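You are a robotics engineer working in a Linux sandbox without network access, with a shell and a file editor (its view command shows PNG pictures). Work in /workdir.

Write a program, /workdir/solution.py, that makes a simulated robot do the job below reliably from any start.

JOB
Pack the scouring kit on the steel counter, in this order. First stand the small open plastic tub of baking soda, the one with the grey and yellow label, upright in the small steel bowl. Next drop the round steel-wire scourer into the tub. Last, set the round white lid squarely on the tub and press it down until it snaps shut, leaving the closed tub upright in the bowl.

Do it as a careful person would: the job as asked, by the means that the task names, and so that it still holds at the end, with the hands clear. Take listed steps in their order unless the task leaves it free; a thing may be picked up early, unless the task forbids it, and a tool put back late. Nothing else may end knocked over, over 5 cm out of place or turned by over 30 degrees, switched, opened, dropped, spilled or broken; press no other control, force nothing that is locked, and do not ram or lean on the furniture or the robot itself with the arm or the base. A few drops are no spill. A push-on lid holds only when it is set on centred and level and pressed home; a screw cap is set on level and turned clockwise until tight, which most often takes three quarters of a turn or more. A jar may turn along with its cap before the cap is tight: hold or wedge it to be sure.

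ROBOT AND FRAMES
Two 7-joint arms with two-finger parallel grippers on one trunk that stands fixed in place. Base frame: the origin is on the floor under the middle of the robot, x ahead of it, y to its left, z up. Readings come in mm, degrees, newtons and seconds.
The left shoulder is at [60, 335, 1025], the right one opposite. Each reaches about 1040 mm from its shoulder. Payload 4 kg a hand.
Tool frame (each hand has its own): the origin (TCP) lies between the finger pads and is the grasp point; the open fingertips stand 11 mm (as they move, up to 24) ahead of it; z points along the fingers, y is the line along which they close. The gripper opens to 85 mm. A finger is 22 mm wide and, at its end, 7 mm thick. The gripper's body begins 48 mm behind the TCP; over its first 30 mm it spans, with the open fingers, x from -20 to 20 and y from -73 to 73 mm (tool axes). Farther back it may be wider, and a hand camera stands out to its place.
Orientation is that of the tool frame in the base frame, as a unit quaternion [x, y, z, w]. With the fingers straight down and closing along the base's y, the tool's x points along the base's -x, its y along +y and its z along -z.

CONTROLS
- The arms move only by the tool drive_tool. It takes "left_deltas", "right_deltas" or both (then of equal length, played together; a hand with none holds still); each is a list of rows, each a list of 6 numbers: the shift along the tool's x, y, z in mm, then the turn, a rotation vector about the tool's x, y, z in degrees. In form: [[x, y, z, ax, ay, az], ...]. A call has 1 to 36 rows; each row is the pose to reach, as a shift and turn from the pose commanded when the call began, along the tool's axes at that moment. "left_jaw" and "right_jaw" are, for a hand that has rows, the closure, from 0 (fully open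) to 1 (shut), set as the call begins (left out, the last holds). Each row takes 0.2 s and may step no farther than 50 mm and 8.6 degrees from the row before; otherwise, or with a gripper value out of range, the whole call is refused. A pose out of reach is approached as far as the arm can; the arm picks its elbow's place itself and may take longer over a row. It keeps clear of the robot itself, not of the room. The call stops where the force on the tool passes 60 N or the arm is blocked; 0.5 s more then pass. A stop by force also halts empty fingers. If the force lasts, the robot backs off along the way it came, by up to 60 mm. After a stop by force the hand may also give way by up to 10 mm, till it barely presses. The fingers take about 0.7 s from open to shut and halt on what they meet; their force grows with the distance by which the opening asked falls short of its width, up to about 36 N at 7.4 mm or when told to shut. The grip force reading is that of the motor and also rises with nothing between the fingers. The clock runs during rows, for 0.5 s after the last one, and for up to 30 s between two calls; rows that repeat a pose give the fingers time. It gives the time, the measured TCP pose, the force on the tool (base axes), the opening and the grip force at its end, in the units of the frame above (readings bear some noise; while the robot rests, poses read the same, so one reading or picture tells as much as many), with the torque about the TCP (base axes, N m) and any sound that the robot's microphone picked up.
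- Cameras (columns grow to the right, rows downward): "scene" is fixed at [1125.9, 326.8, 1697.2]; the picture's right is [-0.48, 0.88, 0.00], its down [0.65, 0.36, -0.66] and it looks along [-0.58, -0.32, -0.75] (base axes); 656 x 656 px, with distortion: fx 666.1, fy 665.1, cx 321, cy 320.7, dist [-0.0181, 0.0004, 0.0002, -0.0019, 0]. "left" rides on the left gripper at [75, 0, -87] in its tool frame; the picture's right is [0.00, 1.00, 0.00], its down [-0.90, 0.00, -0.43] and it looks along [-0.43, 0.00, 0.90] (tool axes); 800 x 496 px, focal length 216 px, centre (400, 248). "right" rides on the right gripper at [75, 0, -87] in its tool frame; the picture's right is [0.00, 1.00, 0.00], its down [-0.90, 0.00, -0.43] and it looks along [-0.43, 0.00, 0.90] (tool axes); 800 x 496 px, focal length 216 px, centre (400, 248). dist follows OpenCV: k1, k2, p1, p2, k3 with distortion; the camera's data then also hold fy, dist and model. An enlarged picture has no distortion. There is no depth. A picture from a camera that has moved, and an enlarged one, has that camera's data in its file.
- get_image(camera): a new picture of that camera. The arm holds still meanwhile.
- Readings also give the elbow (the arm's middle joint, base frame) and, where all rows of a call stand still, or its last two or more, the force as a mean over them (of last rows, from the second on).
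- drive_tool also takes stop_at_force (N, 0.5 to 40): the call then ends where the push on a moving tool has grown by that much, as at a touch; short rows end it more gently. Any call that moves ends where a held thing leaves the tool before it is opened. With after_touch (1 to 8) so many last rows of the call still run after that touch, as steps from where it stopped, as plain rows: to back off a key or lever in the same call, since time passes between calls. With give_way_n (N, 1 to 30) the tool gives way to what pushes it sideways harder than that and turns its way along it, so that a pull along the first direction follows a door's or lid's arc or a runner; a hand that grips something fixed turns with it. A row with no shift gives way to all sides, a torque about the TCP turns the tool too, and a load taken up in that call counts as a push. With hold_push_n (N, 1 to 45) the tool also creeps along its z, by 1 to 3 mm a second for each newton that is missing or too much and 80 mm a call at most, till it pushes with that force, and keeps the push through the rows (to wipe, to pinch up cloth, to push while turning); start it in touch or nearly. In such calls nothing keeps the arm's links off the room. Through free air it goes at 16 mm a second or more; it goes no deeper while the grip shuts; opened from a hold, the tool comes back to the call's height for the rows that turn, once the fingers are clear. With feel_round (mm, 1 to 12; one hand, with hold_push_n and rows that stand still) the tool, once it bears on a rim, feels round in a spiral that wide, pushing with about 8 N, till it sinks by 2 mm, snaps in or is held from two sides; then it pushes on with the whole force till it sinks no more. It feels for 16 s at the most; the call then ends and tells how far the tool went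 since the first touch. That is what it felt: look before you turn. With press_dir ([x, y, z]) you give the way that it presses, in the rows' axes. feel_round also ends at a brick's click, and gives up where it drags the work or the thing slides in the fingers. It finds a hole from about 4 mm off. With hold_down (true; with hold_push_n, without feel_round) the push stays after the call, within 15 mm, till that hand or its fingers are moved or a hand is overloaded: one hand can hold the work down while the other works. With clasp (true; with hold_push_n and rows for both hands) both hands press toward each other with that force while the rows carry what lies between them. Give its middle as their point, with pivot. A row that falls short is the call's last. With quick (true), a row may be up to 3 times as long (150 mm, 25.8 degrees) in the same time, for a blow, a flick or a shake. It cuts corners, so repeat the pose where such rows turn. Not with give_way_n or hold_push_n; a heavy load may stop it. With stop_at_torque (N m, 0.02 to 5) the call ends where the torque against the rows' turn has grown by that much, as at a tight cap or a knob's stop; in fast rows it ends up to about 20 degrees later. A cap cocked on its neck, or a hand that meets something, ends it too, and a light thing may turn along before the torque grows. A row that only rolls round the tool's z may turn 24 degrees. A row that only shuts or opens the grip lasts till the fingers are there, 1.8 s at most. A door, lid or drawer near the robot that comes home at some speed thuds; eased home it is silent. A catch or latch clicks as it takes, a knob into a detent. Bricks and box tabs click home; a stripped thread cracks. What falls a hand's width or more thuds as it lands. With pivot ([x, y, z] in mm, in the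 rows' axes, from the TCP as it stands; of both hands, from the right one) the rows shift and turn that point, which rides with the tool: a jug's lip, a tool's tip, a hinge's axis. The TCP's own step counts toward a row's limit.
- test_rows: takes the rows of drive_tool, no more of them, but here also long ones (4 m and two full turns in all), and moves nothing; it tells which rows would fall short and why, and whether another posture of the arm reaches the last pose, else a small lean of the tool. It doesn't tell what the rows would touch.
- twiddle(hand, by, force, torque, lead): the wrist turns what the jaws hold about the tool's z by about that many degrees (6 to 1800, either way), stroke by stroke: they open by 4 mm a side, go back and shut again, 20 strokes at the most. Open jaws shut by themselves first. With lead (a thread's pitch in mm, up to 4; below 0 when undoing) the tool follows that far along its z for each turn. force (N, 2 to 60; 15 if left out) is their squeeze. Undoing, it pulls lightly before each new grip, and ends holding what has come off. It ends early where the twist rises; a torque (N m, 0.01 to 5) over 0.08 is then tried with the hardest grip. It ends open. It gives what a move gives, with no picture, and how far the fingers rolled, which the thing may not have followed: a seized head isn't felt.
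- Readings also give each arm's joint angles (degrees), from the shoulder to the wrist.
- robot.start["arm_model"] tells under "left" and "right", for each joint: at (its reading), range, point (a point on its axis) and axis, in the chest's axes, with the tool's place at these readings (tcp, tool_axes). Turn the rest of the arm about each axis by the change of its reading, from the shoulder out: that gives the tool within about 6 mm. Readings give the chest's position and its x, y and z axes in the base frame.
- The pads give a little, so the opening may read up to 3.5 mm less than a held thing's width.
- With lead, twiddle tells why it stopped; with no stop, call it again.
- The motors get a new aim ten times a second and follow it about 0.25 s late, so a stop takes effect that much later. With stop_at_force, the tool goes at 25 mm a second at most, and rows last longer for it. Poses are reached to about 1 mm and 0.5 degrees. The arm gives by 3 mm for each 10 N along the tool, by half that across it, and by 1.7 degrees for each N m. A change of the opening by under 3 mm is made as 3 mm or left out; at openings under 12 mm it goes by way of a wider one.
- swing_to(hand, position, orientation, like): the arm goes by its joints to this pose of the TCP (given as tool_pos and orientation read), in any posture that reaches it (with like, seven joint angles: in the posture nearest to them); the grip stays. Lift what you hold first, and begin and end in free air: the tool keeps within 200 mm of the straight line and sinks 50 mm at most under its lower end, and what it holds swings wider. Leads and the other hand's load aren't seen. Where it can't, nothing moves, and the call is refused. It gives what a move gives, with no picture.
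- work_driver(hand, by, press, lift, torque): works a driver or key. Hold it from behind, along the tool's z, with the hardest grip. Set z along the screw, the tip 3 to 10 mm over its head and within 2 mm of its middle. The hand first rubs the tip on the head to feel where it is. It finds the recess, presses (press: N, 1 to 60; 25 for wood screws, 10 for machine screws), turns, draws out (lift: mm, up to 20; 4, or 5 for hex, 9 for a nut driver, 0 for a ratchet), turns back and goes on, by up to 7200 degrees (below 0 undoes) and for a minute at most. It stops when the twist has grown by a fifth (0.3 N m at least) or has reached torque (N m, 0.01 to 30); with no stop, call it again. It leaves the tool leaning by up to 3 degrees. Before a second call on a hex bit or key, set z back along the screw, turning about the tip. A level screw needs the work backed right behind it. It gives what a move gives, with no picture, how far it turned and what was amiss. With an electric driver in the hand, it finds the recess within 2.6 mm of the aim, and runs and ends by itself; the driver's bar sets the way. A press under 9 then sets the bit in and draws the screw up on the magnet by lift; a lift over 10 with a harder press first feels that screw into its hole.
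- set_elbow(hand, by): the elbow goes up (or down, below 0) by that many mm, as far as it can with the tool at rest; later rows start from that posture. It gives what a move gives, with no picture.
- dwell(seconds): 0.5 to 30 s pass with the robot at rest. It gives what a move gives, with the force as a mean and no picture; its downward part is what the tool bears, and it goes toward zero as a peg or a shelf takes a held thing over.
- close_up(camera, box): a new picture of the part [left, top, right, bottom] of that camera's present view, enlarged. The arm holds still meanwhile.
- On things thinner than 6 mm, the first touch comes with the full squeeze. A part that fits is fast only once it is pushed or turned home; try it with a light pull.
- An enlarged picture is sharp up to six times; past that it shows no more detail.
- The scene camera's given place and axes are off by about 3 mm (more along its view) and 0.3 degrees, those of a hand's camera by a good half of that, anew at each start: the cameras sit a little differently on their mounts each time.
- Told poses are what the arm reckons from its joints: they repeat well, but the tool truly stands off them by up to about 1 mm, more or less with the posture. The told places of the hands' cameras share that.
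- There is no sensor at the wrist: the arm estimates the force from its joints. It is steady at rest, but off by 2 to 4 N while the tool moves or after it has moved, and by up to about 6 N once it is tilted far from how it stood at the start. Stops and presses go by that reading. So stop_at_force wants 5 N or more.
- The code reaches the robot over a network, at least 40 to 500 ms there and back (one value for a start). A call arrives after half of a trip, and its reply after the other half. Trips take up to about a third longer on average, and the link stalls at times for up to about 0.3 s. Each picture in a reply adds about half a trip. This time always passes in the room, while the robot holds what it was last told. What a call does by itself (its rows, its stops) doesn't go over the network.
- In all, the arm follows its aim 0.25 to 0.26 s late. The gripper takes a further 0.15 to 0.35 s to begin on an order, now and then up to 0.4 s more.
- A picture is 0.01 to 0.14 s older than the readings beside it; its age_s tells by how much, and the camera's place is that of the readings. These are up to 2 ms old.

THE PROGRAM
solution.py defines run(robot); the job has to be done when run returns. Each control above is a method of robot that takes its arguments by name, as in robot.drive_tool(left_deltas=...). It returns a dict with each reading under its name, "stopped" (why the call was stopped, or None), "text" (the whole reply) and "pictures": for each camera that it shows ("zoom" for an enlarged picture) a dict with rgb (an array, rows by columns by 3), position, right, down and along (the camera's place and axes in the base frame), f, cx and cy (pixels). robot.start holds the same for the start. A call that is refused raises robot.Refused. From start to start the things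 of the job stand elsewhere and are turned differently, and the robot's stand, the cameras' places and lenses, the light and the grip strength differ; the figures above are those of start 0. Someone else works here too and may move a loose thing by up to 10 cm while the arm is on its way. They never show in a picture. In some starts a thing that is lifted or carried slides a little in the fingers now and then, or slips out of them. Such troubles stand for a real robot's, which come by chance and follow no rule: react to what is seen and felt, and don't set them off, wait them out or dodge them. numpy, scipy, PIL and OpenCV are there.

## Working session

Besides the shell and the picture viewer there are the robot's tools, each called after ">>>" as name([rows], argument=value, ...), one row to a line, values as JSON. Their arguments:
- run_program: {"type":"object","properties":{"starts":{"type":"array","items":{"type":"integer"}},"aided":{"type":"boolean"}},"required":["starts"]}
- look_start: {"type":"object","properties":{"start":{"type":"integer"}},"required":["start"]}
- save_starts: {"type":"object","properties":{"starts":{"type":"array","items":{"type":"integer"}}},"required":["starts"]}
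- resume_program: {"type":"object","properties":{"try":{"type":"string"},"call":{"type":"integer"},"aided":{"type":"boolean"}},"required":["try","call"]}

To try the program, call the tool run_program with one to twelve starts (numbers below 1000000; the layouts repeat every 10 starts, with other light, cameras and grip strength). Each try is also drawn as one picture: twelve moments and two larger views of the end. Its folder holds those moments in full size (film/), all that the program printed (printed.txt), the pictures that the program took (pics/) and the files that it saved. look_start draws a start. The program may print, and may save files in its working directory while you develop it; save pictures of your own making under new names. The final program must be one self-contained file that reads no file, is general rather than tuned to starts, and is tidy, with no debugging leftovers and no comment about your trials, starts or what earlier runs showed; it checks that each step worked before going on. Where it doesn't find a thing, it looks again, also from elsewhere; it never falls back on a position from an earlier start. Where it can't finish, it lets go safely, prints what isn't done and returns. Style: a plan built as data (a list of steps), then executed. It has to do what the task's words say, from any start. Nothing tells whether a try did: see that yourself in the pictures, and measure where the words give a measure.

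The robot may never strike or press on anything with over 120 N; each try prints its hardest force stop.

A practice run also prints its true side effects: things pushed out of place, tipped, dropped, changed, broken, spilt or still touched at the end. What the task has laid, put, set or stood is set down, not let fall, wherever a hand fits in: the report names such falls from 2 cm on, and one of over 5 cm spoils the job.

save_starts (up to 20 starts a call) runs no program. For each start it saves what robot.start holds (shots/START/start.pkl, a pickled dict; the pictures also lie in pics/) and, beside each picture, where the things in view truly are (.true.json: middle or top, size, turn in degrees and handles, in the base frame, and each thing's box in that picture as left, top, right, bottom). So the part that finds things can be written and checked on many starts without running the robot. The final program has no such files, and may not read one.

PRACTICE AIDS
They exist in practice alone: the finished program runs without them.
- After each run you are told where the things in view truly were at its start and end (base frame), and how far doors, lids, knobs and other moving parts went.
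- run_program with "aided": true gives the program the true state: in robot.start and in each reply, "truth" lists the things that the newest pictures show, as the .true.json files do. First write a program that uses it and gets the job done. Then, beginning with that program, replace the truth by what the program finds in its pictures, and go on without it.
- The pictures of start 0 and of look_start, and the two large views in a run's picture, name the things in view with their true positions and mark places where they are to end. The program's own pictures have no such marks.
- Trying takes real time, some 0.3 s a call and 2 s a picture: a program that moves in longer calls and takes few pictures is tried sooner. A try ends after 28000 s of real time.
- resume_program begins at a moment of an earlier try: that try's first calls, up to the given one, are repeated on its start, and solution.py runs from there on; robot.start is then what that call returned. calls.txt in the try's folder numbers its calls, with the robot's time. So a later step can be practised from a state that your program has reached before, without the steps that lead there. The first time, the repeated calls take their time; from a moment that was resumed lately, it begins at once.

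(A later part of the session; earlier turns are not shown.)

View /workdir/runs/120_start149/film.png

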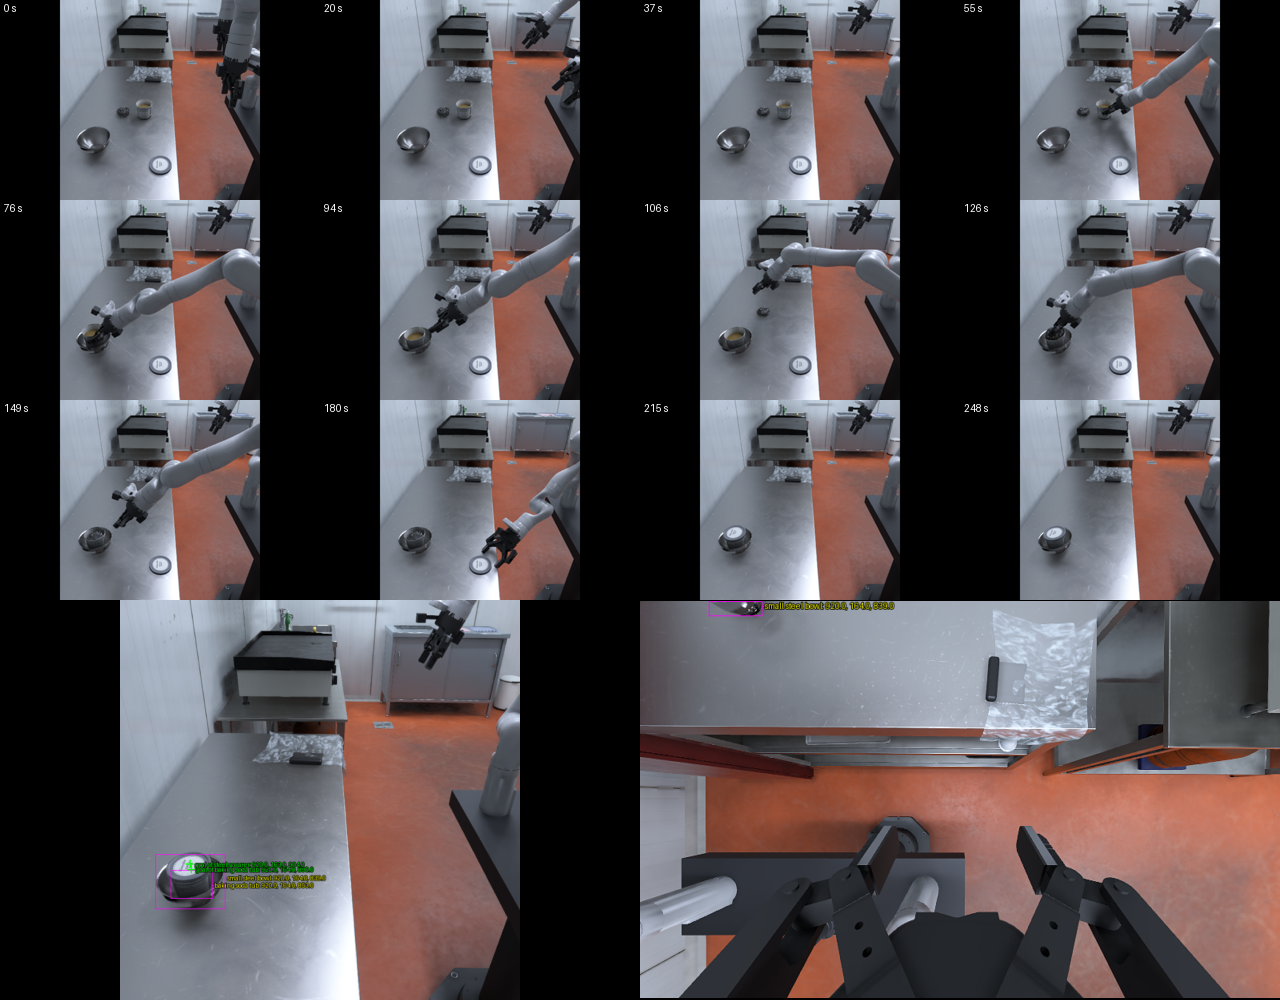

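```bash
cd /workdir && awk '{printf "%s:%s:%s  ", $1,$2,$4}' runs/120_start145/calls.txt | fold -w 200; echo; ls runs/120_start145/pics | grep png | tr '\n' ' '; sed -n 560,868p solution.py
```

```text
1:9.1:swing_to  2:18.0:swing_to  3:18.3:get_image  4:18.6:get_image  5:18.9:get_image  6:19.2:close_up  7:19.6:close_up  8:24.1:close_up  9:24.6:close_up  10:25.2:close_up  11:25.8:close_up  12:29.2:s
wing_to  13:32.3:swing_to  14:32.5:test_rows  15:33.4:drive_tool  16:34.5:drive_tool  17:40.0:drive_tool  18:40.2:close_up  19:42.4:drive_tool  20:42.6:close_up  21:43.9:drive_tool  22:46.8:drive_tool
  23:47.0:close_up  24:49.8:drive_tool  25:50.0:close_up  26:53.4:drive_tool  27:53.6:close_up  28:54.7:drive_tool  29:55.8:drive_tool  30:56.9:drive_tool  31:59.2:drive_tool  32:59.4:close_up  33:61.
9:drive_tool  34:62.1:close_up  35:66.4:drive_tool  36:66.6:close_up  37:67.1:close_up  38:68.7:drive_tool  39:72.0:drive_tool  40:73.4:drive_tool  41:74.5:drive_tool  42:76.6:drive_tool  43:78.7:driv
e_tool  44:79.6:drive_tool  45:80.7:drive_tool  46:82.2:drive_tool  47:82.4:close_up  48:83.5:drive_tool  49:83.7:close_up  50:84.2:test_rows  51:85.1:drive_tool  52:86.2:drive_tool  53:88.8:drive_too
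l  54:89.0:close_up  55:93.3:drive_tool  56:93.5:close_up  57:95.3:drive_tool  58:100.3:drive_tool  59:100.6:close_up  60:102.5:drive_tool  61:102.8:close_up  62:104.6:drive_tool  63:105.7:drive_tool 
 64:108.4:drive_tool  65:108.6:close_up  66:113.3:drive_tool  67:116.4:drive_tool  68:116.6:close_up  69:118.4:drive_tool  70:119.5:drive_tool  71:121.0:drive_tool  72:121.9:drive_tool  73:123.0:drive
_tool  74:124.7:drive_tool  75:124.9:close_up  76:125.3:close_up  77:127.4:drive_tool  78:128.5:drive_tool  79:130.2:drive_tool  80:133.3:drive_tool  81:135.0:drive_tool  82:136.7:drive_tool  83:136.9
:close_up  84:137.3:close_up  85:137.9:test_rows  86:139.9:drive_tool  87:141.0:drive_tool  88:143.9:drive_tool  89:144.1:close_up  90:147.2:drive_tool  91:147.4:close_up  92:148.7:drive_tool  93:154.
6:drive_tool  94:154.8:close_up  95:156.7:drive_tool  96:156.8:close_up  97:160.9:drive_tool  98:162.2:drive_tool  99:163.4:drive_tool  100:166.3:drive_tool  101:166.5:close_up  102:169.5:drive_tool  
103:169.7:close_up  104:171.1:drive_tool  105:172.2:drive_tool  106:172.4:close_up  107:174.1:drive_tool  108:175.2:drive_tool  109:175.5:test_rows  110:178.0:drive_tool  111:178.2:close_up  112:180.2
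:drive_tool  113:180.3:close_up  114:183.4:drive_tool  115:183.6:close_up  116:185.6:drive_tool  117:189.7:swing_to  118:192.7:swing_to  119:192.9:get_image  120:193.2:get_image  121:193.5:get_image  
122:194.0:close_up  123:194.5:close_up  124:195.0:close_up  125:195.5:close_up  126:196.0:close_up  127:196.5:close_up  128:197.1:close_up  129:197.6:close_up  130:198.2:close_up  131:198.8:close_up  
132:199.3:close_up  133:199.9:close_up  134:200.4:close_up  135:200.8:close_up  136:201.1:close_up  137:204.7:swing_to  138:207.7:swing_to  139:207.9:test_rows  140:213.6:drive_tool  141:213.9:close_u
p  142:216.1:drive_tool  143:217.2:drive_tool  144:219.4:drive_tool  145:222.1:drive_tool  146:224.6:drive_tool  147:230.9:drive_tool  148:233.3:drive_tool  149:239.1:swing_to  150:242.1:swing_to  151
:242.3:get_image  152:242.7:get_image  153:243.0:get_image  154:243.5:close_up  155:244.1:close_up  156:244.6:close_up  157:245.1:close_up  158:245.6:close_up  159:246.2:close_up  160:246.7:close_up  
161:247.3:close_up  162:247.9:close_up  163:248.4:close_up  164:248.9:close_up  165:249.4:close_up  166:249.9:close_up  167:250.3:close_up  168:250.6:close_up  169:251.6:close_up  170:255.0:swing_to  
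171:258.0:swing_to  172:258.3:test_rows  173:258.5:test_rows  174:260.2:drive_tool  175:261.3:drive_tool  176:267.6:drive_tool  177:267.9:close_up  178:269.4:drive_tool  179:274.9:drive_tool  180:279.
3:drive_tool  181:281.0:drive_tool  182:286.9:swing_to  183:289.9:swing_to  184:290.0:get_image  185:290.4:get_image  186:290.7:get_image  187:291.2:close_up  188:291.8:close_up  189:292.4:close_up  1
90:292.9:close_up  191:293.4:close_up  192:294.0:close_up  193:294.5:close_up  194:295.2:close_up  195:295.8:close_up  196:296.4:close_up  197:296.9:close_up  198:297.4:close_up  199:297.9:close_up  2
00:298.2:close_up  201:298.5:close_up  202:299.5:close_up  203:303.0:swing_to  204:306.0:swing_to  205:306.2:test_rows  206:306.4:test_rows  207:307.3:drive_tool  208:308.4:drive_tool  209:314.7:drive
_tool  210:314.9:close_up  211:317.2:drive_tool  212:323.9:drive_tool  213:324.1:close_up  214:327.0:drive_tool  215:328.7:drive_tool  216:329.9:drive_tool  217:333.4:drive_tool  218:334.2:drive_tool 
 219:335.6:drive_tool  220:336.7:drive_tool  221:338.5:drive_tool  222:340.8:drive_tool  223:342.1:drive_tool  224:343.3:drive_tool  225:347.6:drive_tool  226:350.5:drive_tool  227:351.9:drive_tool  2
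28:358.2:swing_to  229:361.2:swing_to  230:361.4:get_image  231:361.7:get_image  232:361.9:get_image  233:362.4:close_up  234:362.9:close_up  235:363.6:close_up  236:364.1:close_up  237:364.6:close_up
  238:365.1:close_up  239:365.7:close_up  240:366.2:close_up  241:366.8:close_up  242:367.3:close_up  243:367.9:close_up  244:368.5:close_up  245:369.0:close_up  246:369.4:close_up  247:369.6:close_up
  248:370.6:close_up  249:374.2:swing_to  250:377.2:swing_to  251:377.4:test_rows  252:377.6:test_rows  253:379.3:drive_tool  254:380.4:drive_tool  255:387.5:drive_tool  256:387.7:close_up  257:389.3:
drive_tool  258:395.3:drive_tool  259:395.5:close_up  260:399.1:drive_tool  261:400.8:drive_tool  262:401.9:drive_tool  263:405.4:drive_tool  264:406.4:drive_tool  265:407.6:drive_tool  266:408.8:driv
e_tool  267:411.4:drive_tool  268:418.9:drive_tool  269:426.5:drive_tool  270:427.8:drive_tool  271:428.9:drive_tool  272:433.2:drive_tool  273:435.1:drive_tool  274:436.8:drive_tool  275:445.8:swing_
to  276:448.8:swing_to  277:449.0:get_image  278:449.3:get_image  279:449.7:get_image  280:450.2:close_up  281:450.7:close_up  282:451.4:close_up  283:451.9:close_up  284:452.5:close_up  285:453.2:clo
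se_up  286:453.7:close_up  287:454.3:close_up  288:454.9:close_up  289:455.5:close_up  290:456.1:close_up  291:456.6:close_up  292:457.2:close_up  293:457.6:close_up  294:457.9:close_up  295:458.8:clo
se_up  296:459.4:close_up  297:460.0:close_up  298:460.4:close_up  299:463.8:swing_to  300:466.8:swing_to  301:467.1:test_rows  302:469.0:drive_tool  303:470.1:drive_tool  304:476.9:drive_tool  305:47
7.1:close_up  306:478.6:drive_tool  307:484.6:drive_tool  308:484.8:close_up  309:487.6:drive_tool  310:489.3:drive_tool  311:490.4:drive_tool  312:493.9:drive_tool  313:494.8:drive_tool  314:496.1:dr
ive_tool  315:497.2:drive_tool  316:499.3:drive_tool  317:506.8:drive_tool  318:508.2:drive_tool  319:509.3:drive_tool  320:513.6:drive_tool  321:516.6:drive_tool  322:518.1:drive_tool  323:522.2:swin
g_to  324:525.2:swing_to  325:525.5:get_image  326:525.8:get_image  327:526.1:get_image  328:526.6:close_up  329:527.1:close_up  330:527.9:close_up  331:528.4:close_up  332:528.9:close_up  333:529.4:c
lose_up  334:530.0:close_up  335:530.5:close_up  336:531.1:close_up  337:531.7:close_up  338:532.2:close_up  339:532.8:close_up  340:533.4:close_up  341:533.7:close_up  342:534.0:close_up  343:534.9:c
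lose_up  344:535.5:close_up  345:536.3:close_up  346:536.9:close_up  347:540.3:swing_to  348:543.3:swing_to  349:543.5:test_rows  350:545.4:drive_tool  351:546.5:drive_tool  352:553.2:drive_tool  353:
554.1:drive_tool  354:554.4:close_up  355:555.8:drive_tool  356:561.8:drive_tool  357:562.0:close_up  358:564.9:drive_tool  359:566.5:drive_tool  360:567.6:drive_tool  361:571.1:drive_tool  362:572.0:
drive_tool  363:573.5:drive_tool  364:574.6:drive_tool  365:576.6:drive_tool  366:578.7:drive_tool  367:580.0:drive_tool  368:581.1:drive_tool  369:585.5:drive_tool  370:587.5:drive_tool  371:589.1:dr
ive_tool  372:593.0:swing_to  373:596.1:swing_to  374:596.3:get_image  375:596.6:get_image  376:596.9:get_image  377:597.4:close_up  378:597.9:close_up  379:598.5:close_up  380:599.1:close_up  381:599
.7:close_up  382:600.2:close_up  383:600.8:close_up  384:601.4:close_up  385:602.0:close_up  386:602.5:close_up  387:603.1:close_up  388:603.7:close_up  389:604.3:close_up  390:604.6:close_up  391:604
.9:close_up  392:606.0:close_up  393:606.6:close_up  394:607.3:close_up  395:607.9:close_up  396:611.2:swing_to  397:614.2:swing_to  398:614.5:test_rows  399:616.1:drive_tool  400:617.2:drive_tool  40
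1:624.7:drive_tool  402:625.7:drive_tool  403:625.9:close_up  404:627.4:drive_tool  405:633.4:drive_tool  406:633.7:close_up  407:636.4:drive_tool  408:637.9:drive_tool  409:639.0:drive_tool  410:642.
5:drive_tool  411:643.3:drive_tool  412:644.8:drive_tool  413:645.9:drive_tool  414:648.0:drive_tool  415:653.6:drive_tool  416:654.9:drive_tool  417:656.0:drive_tool  418:660.3:drive_tool  419:663.2:
drive_tool  420:664.7:drive_tool  421:668.7:swing_to  422:671.7:swing_to  423:671.9:get_image  424:672.2:get_image  425:672.5:get_image  426:673.0:close_up  427:673.5:close_up  428:674.1:close_up  429
:674.6:close_up  430:675.1:close_up  431:675.6:close_up  432:676.1:close_up  433:676.7:close_up  434:677.3:close_up  435:677.8:close_up  436:678.4:close_up  437:678.9:close_up  438:679.5:close_up  439
:679.8:close_up  440:680.2:close_up  441:681.2:close_up  442:681.7:close_up  443:682.3:close_up  444:682.9:close_up  445:686.3:swing_to  446:689.3:swing_to  447:689.5:test_rows  448:691.2:drive_tool  
449:692.3:drive_tool  450:699.0:drive_tool  451:699.9:drive_tool  452:700.1:close_up  453:702.4:drive_tool  454:708.5:drive_tool  455:708.7:close_up  456:711.5:drive_tool  457:713.2:drive_tool  458:71
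4.3:drive_tool  459:717.8:drive_tool  460:718.7:drive_tool  461:720.2:drive_tool  462:721.3:drive_tool  463:724.8:drive_tool  464:732.1:drive_tool  465:740.1:drive_tool  466:742.1:drive_tool  467:743.
2:drive_tool  468:747.5:drive_tool  469:749.6:drive_tool  470:751.1:drive_tool  471:756.0:swing_to  472:759.0:swing_to  473:759.2:get_image  474:759.5:get_image  475:759.8:get_image  476:760.3:close_u
p  477:763.7:swing_to  478:766.8:swing_to  479:767.0:test_rows  480:768.9:drive_tool  481:770.0:drive_tool  482:775.9:drive_tool  483:776.1:close_up  484:779.8:drive_tool  485:780.0:close_up  486:781.
3:drive_tool  487:787.2:drive_tool  488:787.4:close_up  489:789.5:drive_tool  490:789.7:close_up  491:793.8:drive_tool  492:795.0:drive_tool  493:796.1:drive_tool  494:797.4:drive_tool  495:799.9:driv
e_tool  496:800.1:close_up  497:802.7:drive_tool  498:806.9:swing_to  499:809.9:swing_to  500:810.1:get_image  501:810.4:get_image  502:810.7:get_image  503:811.2:close_up  504:814.6:swing_to  505:817
.7:swing_to  506:817.9:test_rows  507:819.1:drive_tool  508:820.3:drive_tool  509:826.2:drive_tool  510:826.4:close_up  511:829.8:drive_tool  512:830.0:close_up  513:831.2:drive_tool  514:838.0:drive_
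tool  515:838.2:close_up  516:840.2:drive_tool  517:840.4:close_up  518:844.5:drive_tool  519:846.3:drive_tool  520:847.4:drive_tool  521:850.3:drive_tool  522:850.5:close_up  523:854.2:drive_tool  52
4:854.5:close_up  525:857.0:drive_tool  526:857.2:close_up  527:857.6:close_up  528:858.0:close_up  529:860.6:drive_tool  530:862.0:drive_tool  531:863.0:drive_tool  532:865.3:drive_tool  533:867.5:dr
ive_tool  534:868.4:drive_tool  535:869.5:drive_tool  536:871.1:drive_tool  537:876.5:swing_to  538:876.7:test_rows  539:882.0:drive_tool  540:882.2:close_up  541:884.2:drive_tool  542:885.3:drive_too
l  543:887.2:drive_tool  544:889.7:drive_tool  545:892.2:drive_tool  546:893.8:drive_tool  547:895.7:drive_tool  548:895.9:close_up  549:896.9:drive_tool  550:898.0:drive_tool  551:900.7:drive_tool  5
52:903.0:drive_tool  553:905.3:drive_tool  554:907.0:drive_tool  555:908.5:drive_tool  556:909.8:drive_tool  557:911.1:drive_tool  558:912.2:drive_tool  559:913.8:drive_tool  560:915.9:drive_tool  561
:916.0:close_up  562:917.1:drive_tool  563:917.3:close_up  564:919.0:drive_tool  565:922.7:swing_to  
000_left.png 000_right.png 000_scene.png 005_left.png 006_right.png 007_scene.png 008_zoom.png 009_zoom.png 010_zoom.png 012_zoom.png 013_zoom.png 014_zoom.png 024_zoom.png 026_zoom.png 030_zoom.png 032_zoom.png 035_zoom.png 041_zoom.png 043_zoom.png 046_zoom.png 047_zoom.png 059_zoom.png 061_zoom.png 068_zoom.png 070_zoom.png 075_zoom.png 077_zoom.png 082_zoom.png 086_zoom.png 094_zoom.png 095_zoom.png 104_zoom.png 105_zoom.png 111_zoom.png 113_zoom.png 117_zoom.png 119_zoom.png 125_zoom.png 127_zoom.png 131_zoom.png 136_zoom.png 138_zoom.png 141_zoom.png 145_left.png 146_right.png 148_scene.png 149_zoom.png 150_zoom.png 151_zoom.png 152_zoom.png 153_zoom.png 154_zoom.png 155_zoom.png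 156_zoom.png 157_zoom.png 158_zoom.png 159_zoom.png 160_zoom.png 161_zoom.png 162_zoom.png 163_zoom.png 169_zoom.png 181_left.png 182_right.png 183_scene.png 184_zoom.png 185_zoom.png 186_zoom.png 187_zoom.png 188_zoom.png 189_zoom.png 190_zoom.png 191_zoom.png 192_zoom.png 193_zoom.png 194_zoom.png 195_zoom.png 196_zoom.png 197_zoom.png 198_zoom.png 199_zoom.png 208_zoom.png 217_left.png 218_right.png 219_scene.png 220_zoom.png 221_zoom.png 222_zoom.png 223_zoom.png 224_zoom.png 225_zoom.png 226_zoom.png 227_zoom.png 228_zoom.png 229_zoom.png 230_zoom.png 231_zoom.png 232_zoom.png 233_zoom.png 234_zoom.png 235_zoom.png 244_zoom.png 248_zoom.png 267_left.png 268_right.png 269_scene.png 270_zoom.png 271_zoom.png 272_zoom.png 273_zoom.png 274_zoom.png 275_zoom.png 276_zoom.png 277_zoom.png 278_zoom.png 279_zoom.png 280_zoom.png 281_zoom.png 282_zoom.png 283_zoom.png 284_zoom.png 285_zoom.png 294_zoom.png 297_zoom.png 317_left.png 318_right.png 319_scene.png 320_zoom.png 321_zoom.png 322_zoom.png 323_zoom.png 324_zoom.png 325_zoom.png 326_zoom.png 327_zoom.png 328_zoom.png 329_zoom.png 330_zoom.png 331_zoom.png 332_zoom.png 333_zoom.png 334_zoom.png 335_zoom.png 336_zoom.png 337_zoom.png 338_zoom.png 346_zoom.png 349_zoom.png 367_left.png 368_right.png 369_scene.png 370_zoom.png 371_zoom.png 372_zoom.png 373_zoom.png 374_zoom.png 375_zoom.png 376_zoom.png 377_zoom.png 378_zoom.png 379_zoom.png 380_zoom.png 381_zoom.png 382_zoom.png 383_zoom.png 384_zoom.png 385_zoom.png 386_zoom.png 387_zoom.png 388_zoom.png 397_zoom.png 400_zoom.png 418_left.png 419_right.png 420_scene.png 421_zoom.png 422_zoom.png 423_zoom.png 424_zoom.png 425_zoom.png 426_zoom.png 427_zoom.png 428_zoom.png 429_zoom.png 430_zoom.png 431_zoom.png 432_zoom.png 433_zoom.png 434_zoom.png 435_zoom.png 436_zoom.png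 437_zoom.png 438_zoom.png 439_zoom.png 447_zoom.png 451_zoom.png 469_left.png 470_right.png 471_scene.png 472_zoom.png 473_zoom.png 474_zoom.png 475_zoom.png 476_zoom.png 477_zoom.png 478_zoom.png 479_zoom.png 480_zoom.png 481_zoom.png 482_zoom.png 483_zoom.png 484_zoom.png 485_zoom.png 486_zoom.png 487_zoom.png 488_zoom.png 489_zoom.png 490_zoom.png 498_zoom.png 502_zoom.png 521_left.png 522_right.png 523_scene.png 524_zoom.png 531_zoom.png 533_zoom.png 536_zoom.png 538_zoom.png 545_zoom.png 549_left.png 550_right.png 551_scene.png 552_zoom.png 559_zoom.png 561_zoom.png 564_zoom.png 566_zoom.png 571_zoom.png 574_zoom.png 576_zoom.png 577_zoom.png 578_zoom.png 590_zoom.png 598_zoom.png 612_zoom.png 614_zoom.png 
    def can_follow(self, poses):
< truncated lines 62-74 >
...elf, position, axes=None, step=24.0, touch=None):
        """Move through free air, and make sure of arriving."""
        for _ in range(2):
            if self.move(position, axes, step, touch):
                raise Setback(f"the {self.hand} hand was stopped on its way")
            if np.linalg.norm(position - self.position) < 2.5:
                return
        raise Setback(f"the {self.hand} hand fell short of its aim")

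    def set_jaws(self, opening):
        self.drive(np.zeros((1, 6)), jaw=opening)
        self.drive(np.zeros((2, 6)))

    def swing(self, position, axes, tries=4):
        """Go to a pose by the joints, asking again where no way is found."""
        try:
            self.link.call("swing_to", hand=self.hand, position=position.tolist(), like=self.posture(position, axes),
                           orientation=Rotation.from_matrix(axes).as_quat().tolist())
        except Setback:
            if tries == 1:
                raise
            self.swing(position, axes, tries - 1)


class Camera:
    """A camera that is fixed in the room or rides on an arm."""

    def __init__(self, link, name, arm=None):
        self.link, self.name, self.arm = link, name, arm
        self.whole = self.carrier_then = None       # the last whole picture, and whence it was taken
        self.mount, self.mount_score = None, 0.5

    def carrier(self):
        return (self.arm.position, self.arm.axes) if self.arm else (np.zeros(3), np.eye(3))

    def view(self, picture):
        view = View(picture)
        if self.mount is not None:
            view.eye = self.arm.position + self.arm.axes @ self.mount
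        return view

    def picture(self):
        self.whole = self.view(self.link.call("get_image", camera=self.name)["pictures"][self.name])
        self.carrier_then = self.carrier()
        return self.whole

    def enlarge(self, points, border=0):
        """An enlarged picture that takes in the points."""
        (origin, axes), (origin_then, axes_then) = self.carrier(), self.carrier_then
        pixels = self.whole.pixels(origin_then + (points - origin) @ axes @ axes_then.T)
        size = self.whole.size
        half = size * np.clip(((np.ptp(pixels, axis=0) + 2 * border) / size).max(), 1 / 6, 1) / 2
        middle = np.clip((pixels.min(axis=0) + pixels.max(axis=0)) / 2, half, size - half)
        box = [int(edge) for edge in (*(middle - half), *(middle + half))]
        return self.view(self.link.call("close_up", camera=self.name, box=box)["pictures"]["zoom"])

    def close_up(self, thing):
        if thing.kind == "fallen tub":
            return self.enlarge(thing.middle + 95 * spokes(UP, 16))
        return self.enlarge(thing.top + (SHAPES[thing.kind].radius + 25) * spokes(thing.axis, 16))

    def calibrate(self):
        """Learn the camera's true place on the hand, whose jaws are open and empty."""
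        position, axes = self.carrier()
        mount, score = find_mount(self.enlarge(position + pad_edges()[0] @ axes.T, border=25), position, axes)
        if score > self.mount_score:
            self.mount, self.mount_score = mount, score


# --------------------------------------------------------------------------- grips and routes

@dataclass(frozen=True)
class Grip:
    """How a thing is held."""
    tilts: tuple             # of the fingers from straight down, the best first
    ahead: float             # of the TCP, from the middle of the thing's top
    up: float
    closing: float = 0.0     # the opening asked for
    width: float = 0.0       # the least opening read in a good grip
    goal_rise: float = 0.0   # of the thing's top over the goal's when it is let go
    sag: float = 0.0         # how far it can slide down in the fingers and still be held
    reach: float = 1040.0    # how far out from the shoulder it can be lifted


GRIPS = {
    # The tub's neck is wider than the jaws, so they slide on from the side, below it.
    "tub": Grip((50, 54, 58), -7.5, -24, closing=74, width=81, goal_rise=22.5, sag=42, reach=905),
    "scourer": Grip((42, 50, 58, 30, 65), -4, -4, closing=52, width=45, goal_rise=31),
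    # The lid is wider still: the fingertips pinch it short of its widest point.
    "lid": Grip((60,), -25, 7.5, closing=77, width=83, goal_rise=10.5),
    "upturned lid": Grip((62,), -16, 15),
    "fallen tub": Grip((0, 10, 20, 28, 35, 42), 0, -48, closing=68, width=75, reach=790),
}
FINGERTIP = Grip((25, 31, 36, 42, 48, 56), -5, 26)  # the wrist gives least when the fingers press along their length
SIDE_LOOKS = ((-115, 0), (-70, 70), (-70, -70))     # (ahead, across) from which a thing shows past shut fingers
LOOKS = ((-75, 0), *SIDE_LOOKS)
CRUISE = 165.0      # height of the TCP over the counter on the way between things
STAND_OFF = 25.0    # how far behind their grip the fingers pass the tub's neck or the lid
EASE_OFF = 70.0     # how far the hand backs away from a thing that leans on it


@dataclass(frozen=True)
class Stance:
    """The way a hand comes at a thing."""
    arm: Arm
    azimuth: float
    tilt: float
    roll: float = 0.0

    @property
    def axes(self):
        return attitude(self.azimuth, self.tilt) @ Rotation.from_euler("z", self.roll, degrees=True).as_matrix()

    def pad_reach(self, direction):
        """How far the open fingertips reach past the TCP in a direction."""
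        return 11 * abs(direction @ self.axes)[::2].sum()

    def point(self, origin, ahead=0.0, across=0.0, up=0.0):
        return origin + ahead * heading(self.azimuth) + across * heading(self.azimuth - 90) + up * UP

    def reaches(self, *positions):
        return all(self.arm.posture(position, self.axes) for position in positions)

    def across(self, tub):
        """This stance rolled so that the jaws close across a fallen tub, the camera on the side of its mouth."""
        return replace(self, roll=bearing(tub.axis @ attitude(self.azimuth, self.tilt)))

    def slant(self, tub):
        return angle(-self.axes[:, 2], tub.axis)

    def astride(self, tub, back=0.0):
        """The TCP's place with a fallen tub as deep in the jaws as the palm allows, or so far back from there."""
        depth = (3 - abs(self.slant(tub) - 96) / 2.7) * np.cross(tub.axis, self.axes[:, 1])
        return tub.top + GRIPS[tub.kind].up * tub.axis + depth - back * self.axes[:, 2]


@dataclass(frozen=True)
class Route:
    """How one hand takes a thing, and how it lets it go."""
    cost: float
    taking: Stance
    giving: Stance
    poses: list       # that the hand passes through


def at_height(point, z):
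    return np.append(point[:2], z)


def hand_hull():
    """Points (tool frame) on the outside of the open hand, its wrist and its camera."""
    even = [(11, 49.5, 12), (11, 51.5, -15), (14, 62.5, -32), (20, 73, -48), (20, 73, -78), (20, 30, -48)]
    even += [(x, y, z) for z in (-100, -150, -200, -250) for x, y in ((0, 46), (33, 33), (46, 0))]
    points = even + [(-x, y, z) for x, y, z in even]
    points += [(-40, 20, -70), (-54, 22, -85), (-54, 22, -122), (95, 22, -83), (95, 22, -110)]
    return np.array(points + [(x, -y, z) for x, y, z in points], float)


HULL = hand_hull()


def clearance(position, axes, things):
    """The least gap between the hand and the things, if it comes down from above."""
    hull = position + HULL @ axes.T
    return min((np.maximum(np.linalg.norm((hull - thing.top)[:, :2], axis=1) - SHAPES[thing.kind].radius,
                           hull[:, 2] - thing.top[2]).min() for thing in things), default=np.inf)


def awkwardness(stance, places, others):
    """What speaks against a stance: the hand close to other things, the arm stretched or folded."""
    axes = stance.axes
    gap = min(clearance(place, axes, others) for place in places)
    stretch = np.linalg.norm(places[0] - WRIST_TO_TCP * axes[:, 2] - stance.arm.shoulder)
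    return (max(25 - gap, 0) / 8) ** 2 + (max(stretch - 670, 430 - stretch, 0) / 50) ** 2


class Planner:
    """Works out the routes that seem in reach. `twist` turns them a little, for a new try."""

    def __init__(self, arms, things, ground, twist):
        self.arms, self.things, self.ground = arms, things, ground
        self.azimuths = np.arange(-101.25, 102, 22.5) + twist

    def aloft(self, point):
        return at_height(point, self.ground + CRUISE)

    def all_but(self, *names):
        return [thing for name, thing in self.things.items() if name not in names]

    def visits(self, arm, tilt, grip, top, others):
        """Routes down to a thing whose top is at `top`, and up again."""
        natural = bearing(top - arm.shoulder)
        for azimuth in self.azimuths[abs(self.azimuths - natural) < 75]:
            stance = Stance(arm, azimuth, tilt)
            tcp = stance.point(top, grip.ahead, up=grip.up)
            behind = stance.point(tcp, -STAND_OFF)
            look, *side_looks = (self.aloft(stance.point(top, *look)) for look in LOOKS)
            places = [look, self.aloft(behind), behind, stance.point(tcp, 8), self.aloft(tcp)]
            blind = [not stance.reaches(place) for place in side_looks]
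            if stance.reaches(*places) and not all(blind):
                cost = ((azimuth - natural) / 35) ** 2 + abs(natural) / 90 + 0.3 * sum(blind)
                cost += awkwardness(stance, (tcp, behind), others)
                yield Route(cost, stance, stance, [(place, stance.axes) for place in places])

    def carrying(self, name, goal):
        grip = GRIPS[name]
        start, end = self.things[name].top, self.things[goal].top + grip.goal_rise * UP
        for arm, (rank, tilt) in product(self.arms, enumerate(grip.tilts)):
            for first, last in product(self.visits(arm, tilt, grip, start, self.all_but(name)),
                                       self.visits(arm, tilt, grip, end, self.all_but(name, "bowl", "tub"))):
                cost = first.cost + last.cost + 0.5 * rank + ((first.taking.azimuth - last.giving.azimuth) / 70) ** 2
                yield Route(cost, first.taking, last.giving, last.poses[:1] + first.poses + last.poses[::-1])

    def touching(self, point, others=()):
        for arm, (rank, tilt) in product(self.arms, enumerate(FINGERTIP.tilts)):
            for route in self.visits(arm, tilt, FINGERTIP, point, others):
                yield replace(route, cost=route.cost + 1.5 * rank)

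    def clearing(self):
        """The shift, not towards the bowl, that a flat lid needs for the hand to have room. Mostly it is nil."""
        top, grip, others = self.things["lid"].top, GRIPS["lid"], self.all_but("lid")

        def cost(shift):
            routes = (route for arm in self.arms for route in self.visits(arm, *grip.tilts, grip, top + shift, others))
            return min((route.cost for route in routes), default=1e3) + 4 * shift.any() + np.linalg.norm(shift) / 50

        ways = [way for way in spokes(UP, 12) if way @ unit(top - self.things["bowl"].top) > -0.05]
        return min([0 * UP] + [length * way for length, way in product((60, 110, 160), ways)], key=cost)

    def turning_lid(self):
        """Held by one side of its skirt and rolled under the hand, the lid comes to lean with its label up."""
        lid, others = self.things["lid"], self.all_but("lid")
        grip = GRIPS[lid.kind]
        for arm, side in product(self.arms, (1, -1)):
            for route in self.visits(arm, grip.tilts[0], grip, lid.top, others):
                pinch = route.taking.point(lid.top, grip.ahead, -side * LID_SKIRT.radius, grip.up)
                giving = replace(route.taking, tilt=76, roll=128 * side)
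                yield Route(route.cost + awkwardness(route.taking, [pinch], others), route.taking, giving,
                            route.poses + self.easing(giving, lid))

    def raising_tub(self):
        """The hand that lets a tub go is never quite level, so the tub may still lean a little."""
        tub, others = self.things["tub"], self.all_but("tub")
        grip = GRIPS[tub.kind]
        for arm, azimuth, tilt in product(self.arms, range(-180, 180, 20), grip.tilts):
            taking = Stance(arm, azimuth, tilt).across(tub)
            axes, tcp = taking.axes, taking.astride(tub)
            slant, lowest = taking.slant(tub), tcp[2] + (HULL @ axes[2]).min()
            places = [self.aloft(taking.point(tub.top, *LOOKS[0])), taking.astride(tub, 70), tcp,
                      self.aloft(tcp + arm.inward(tcp, grip.reach))]
            if not (62 < slant < 128 and lowest > self.ground + 5 and taking.reaches(*places)):
                continue
            effort = awkwardness(taking, [tcp], others) + ((slant - 85) / 12) ** 2 + (axes[2, 1] / 0.4) ** 2
            for route in self.visits(arm, min(slant, 74), GRIPS["tub"], tub.middle + 45 * UP, others):
                turn = np.degrees(Rotation.from_matrix(axes.T @ route.giving.axes).magnitude())
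                poses = [(place, axes) for place in places] + self.easing(route.giving, tub)
                yield Route(effort + route.cost + (turn / 130) ** 4, taking, route.giving, poses)

    def easing(self, stance, thing):
        """The poses in which a thing is stood on its edge and left."""
        low = at_height(thing.middle, self.ground + 60)
        return [(place, stance.axes) for place in (self.aloft(low), low, stance.point(low, -EASE_OFF))]


# --------------------------------------------------------------------------- the job

# Place, azimuth and tilt of the left hand; the right one mirrors them.
LOOKOUTS = (((400, 280, 1160), 0, 38), ((560, 430, 1150), -10, 35), ((520, 170, 1220), 10, 35))
REST = ((330, 440, 1200), 0, 25)
BOWL_PLAY = 9.0     # between the bowl's wall and the foot of a tub that hangs just over its seat
PRESSES = ((36, 9), (45, 16), (45, 28), (45, 36))     # force (N), and the rows that it has to build up in
NAMES = ("tub", "bowl", "lid", "scourer")
OVERTURNED = {"tub": "fallen tub", "lid": "upturned lid"}     # how a thing may lie that has slipped out of the hand


class Job:
    """What is known of the counter, and the moves that the steps are made of."""

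    def __init__(self, robot):
        self.link = Link(robot)
        self.arms = [Arm(self.link, hand) for hand in HANDS]
        self.cameras = {arm.hand: Camera(self.link, arm.hand, arm) for arm in self.arms}
        self.cameras["scene"] = Camera(self.link, "scene")
        self.untouched = None  # the scene before the job
        self.ground = None     # height of the counter
        self.things = {}       # by name, the things whose places are known, but for the load
        self.route = None      # of the hand at work
        self.stance = None     # the route's stance that it is in
        self.load = None       # the thing in that hand, in the tool frame
        self.source = None     # where it was taken from
        self.parting = None    # where the hand parted with it
        self.bowl_home = None  # the bowl as it stood before anything fell
        self.misses = 0        # setbacks that call for another route

    @property
```

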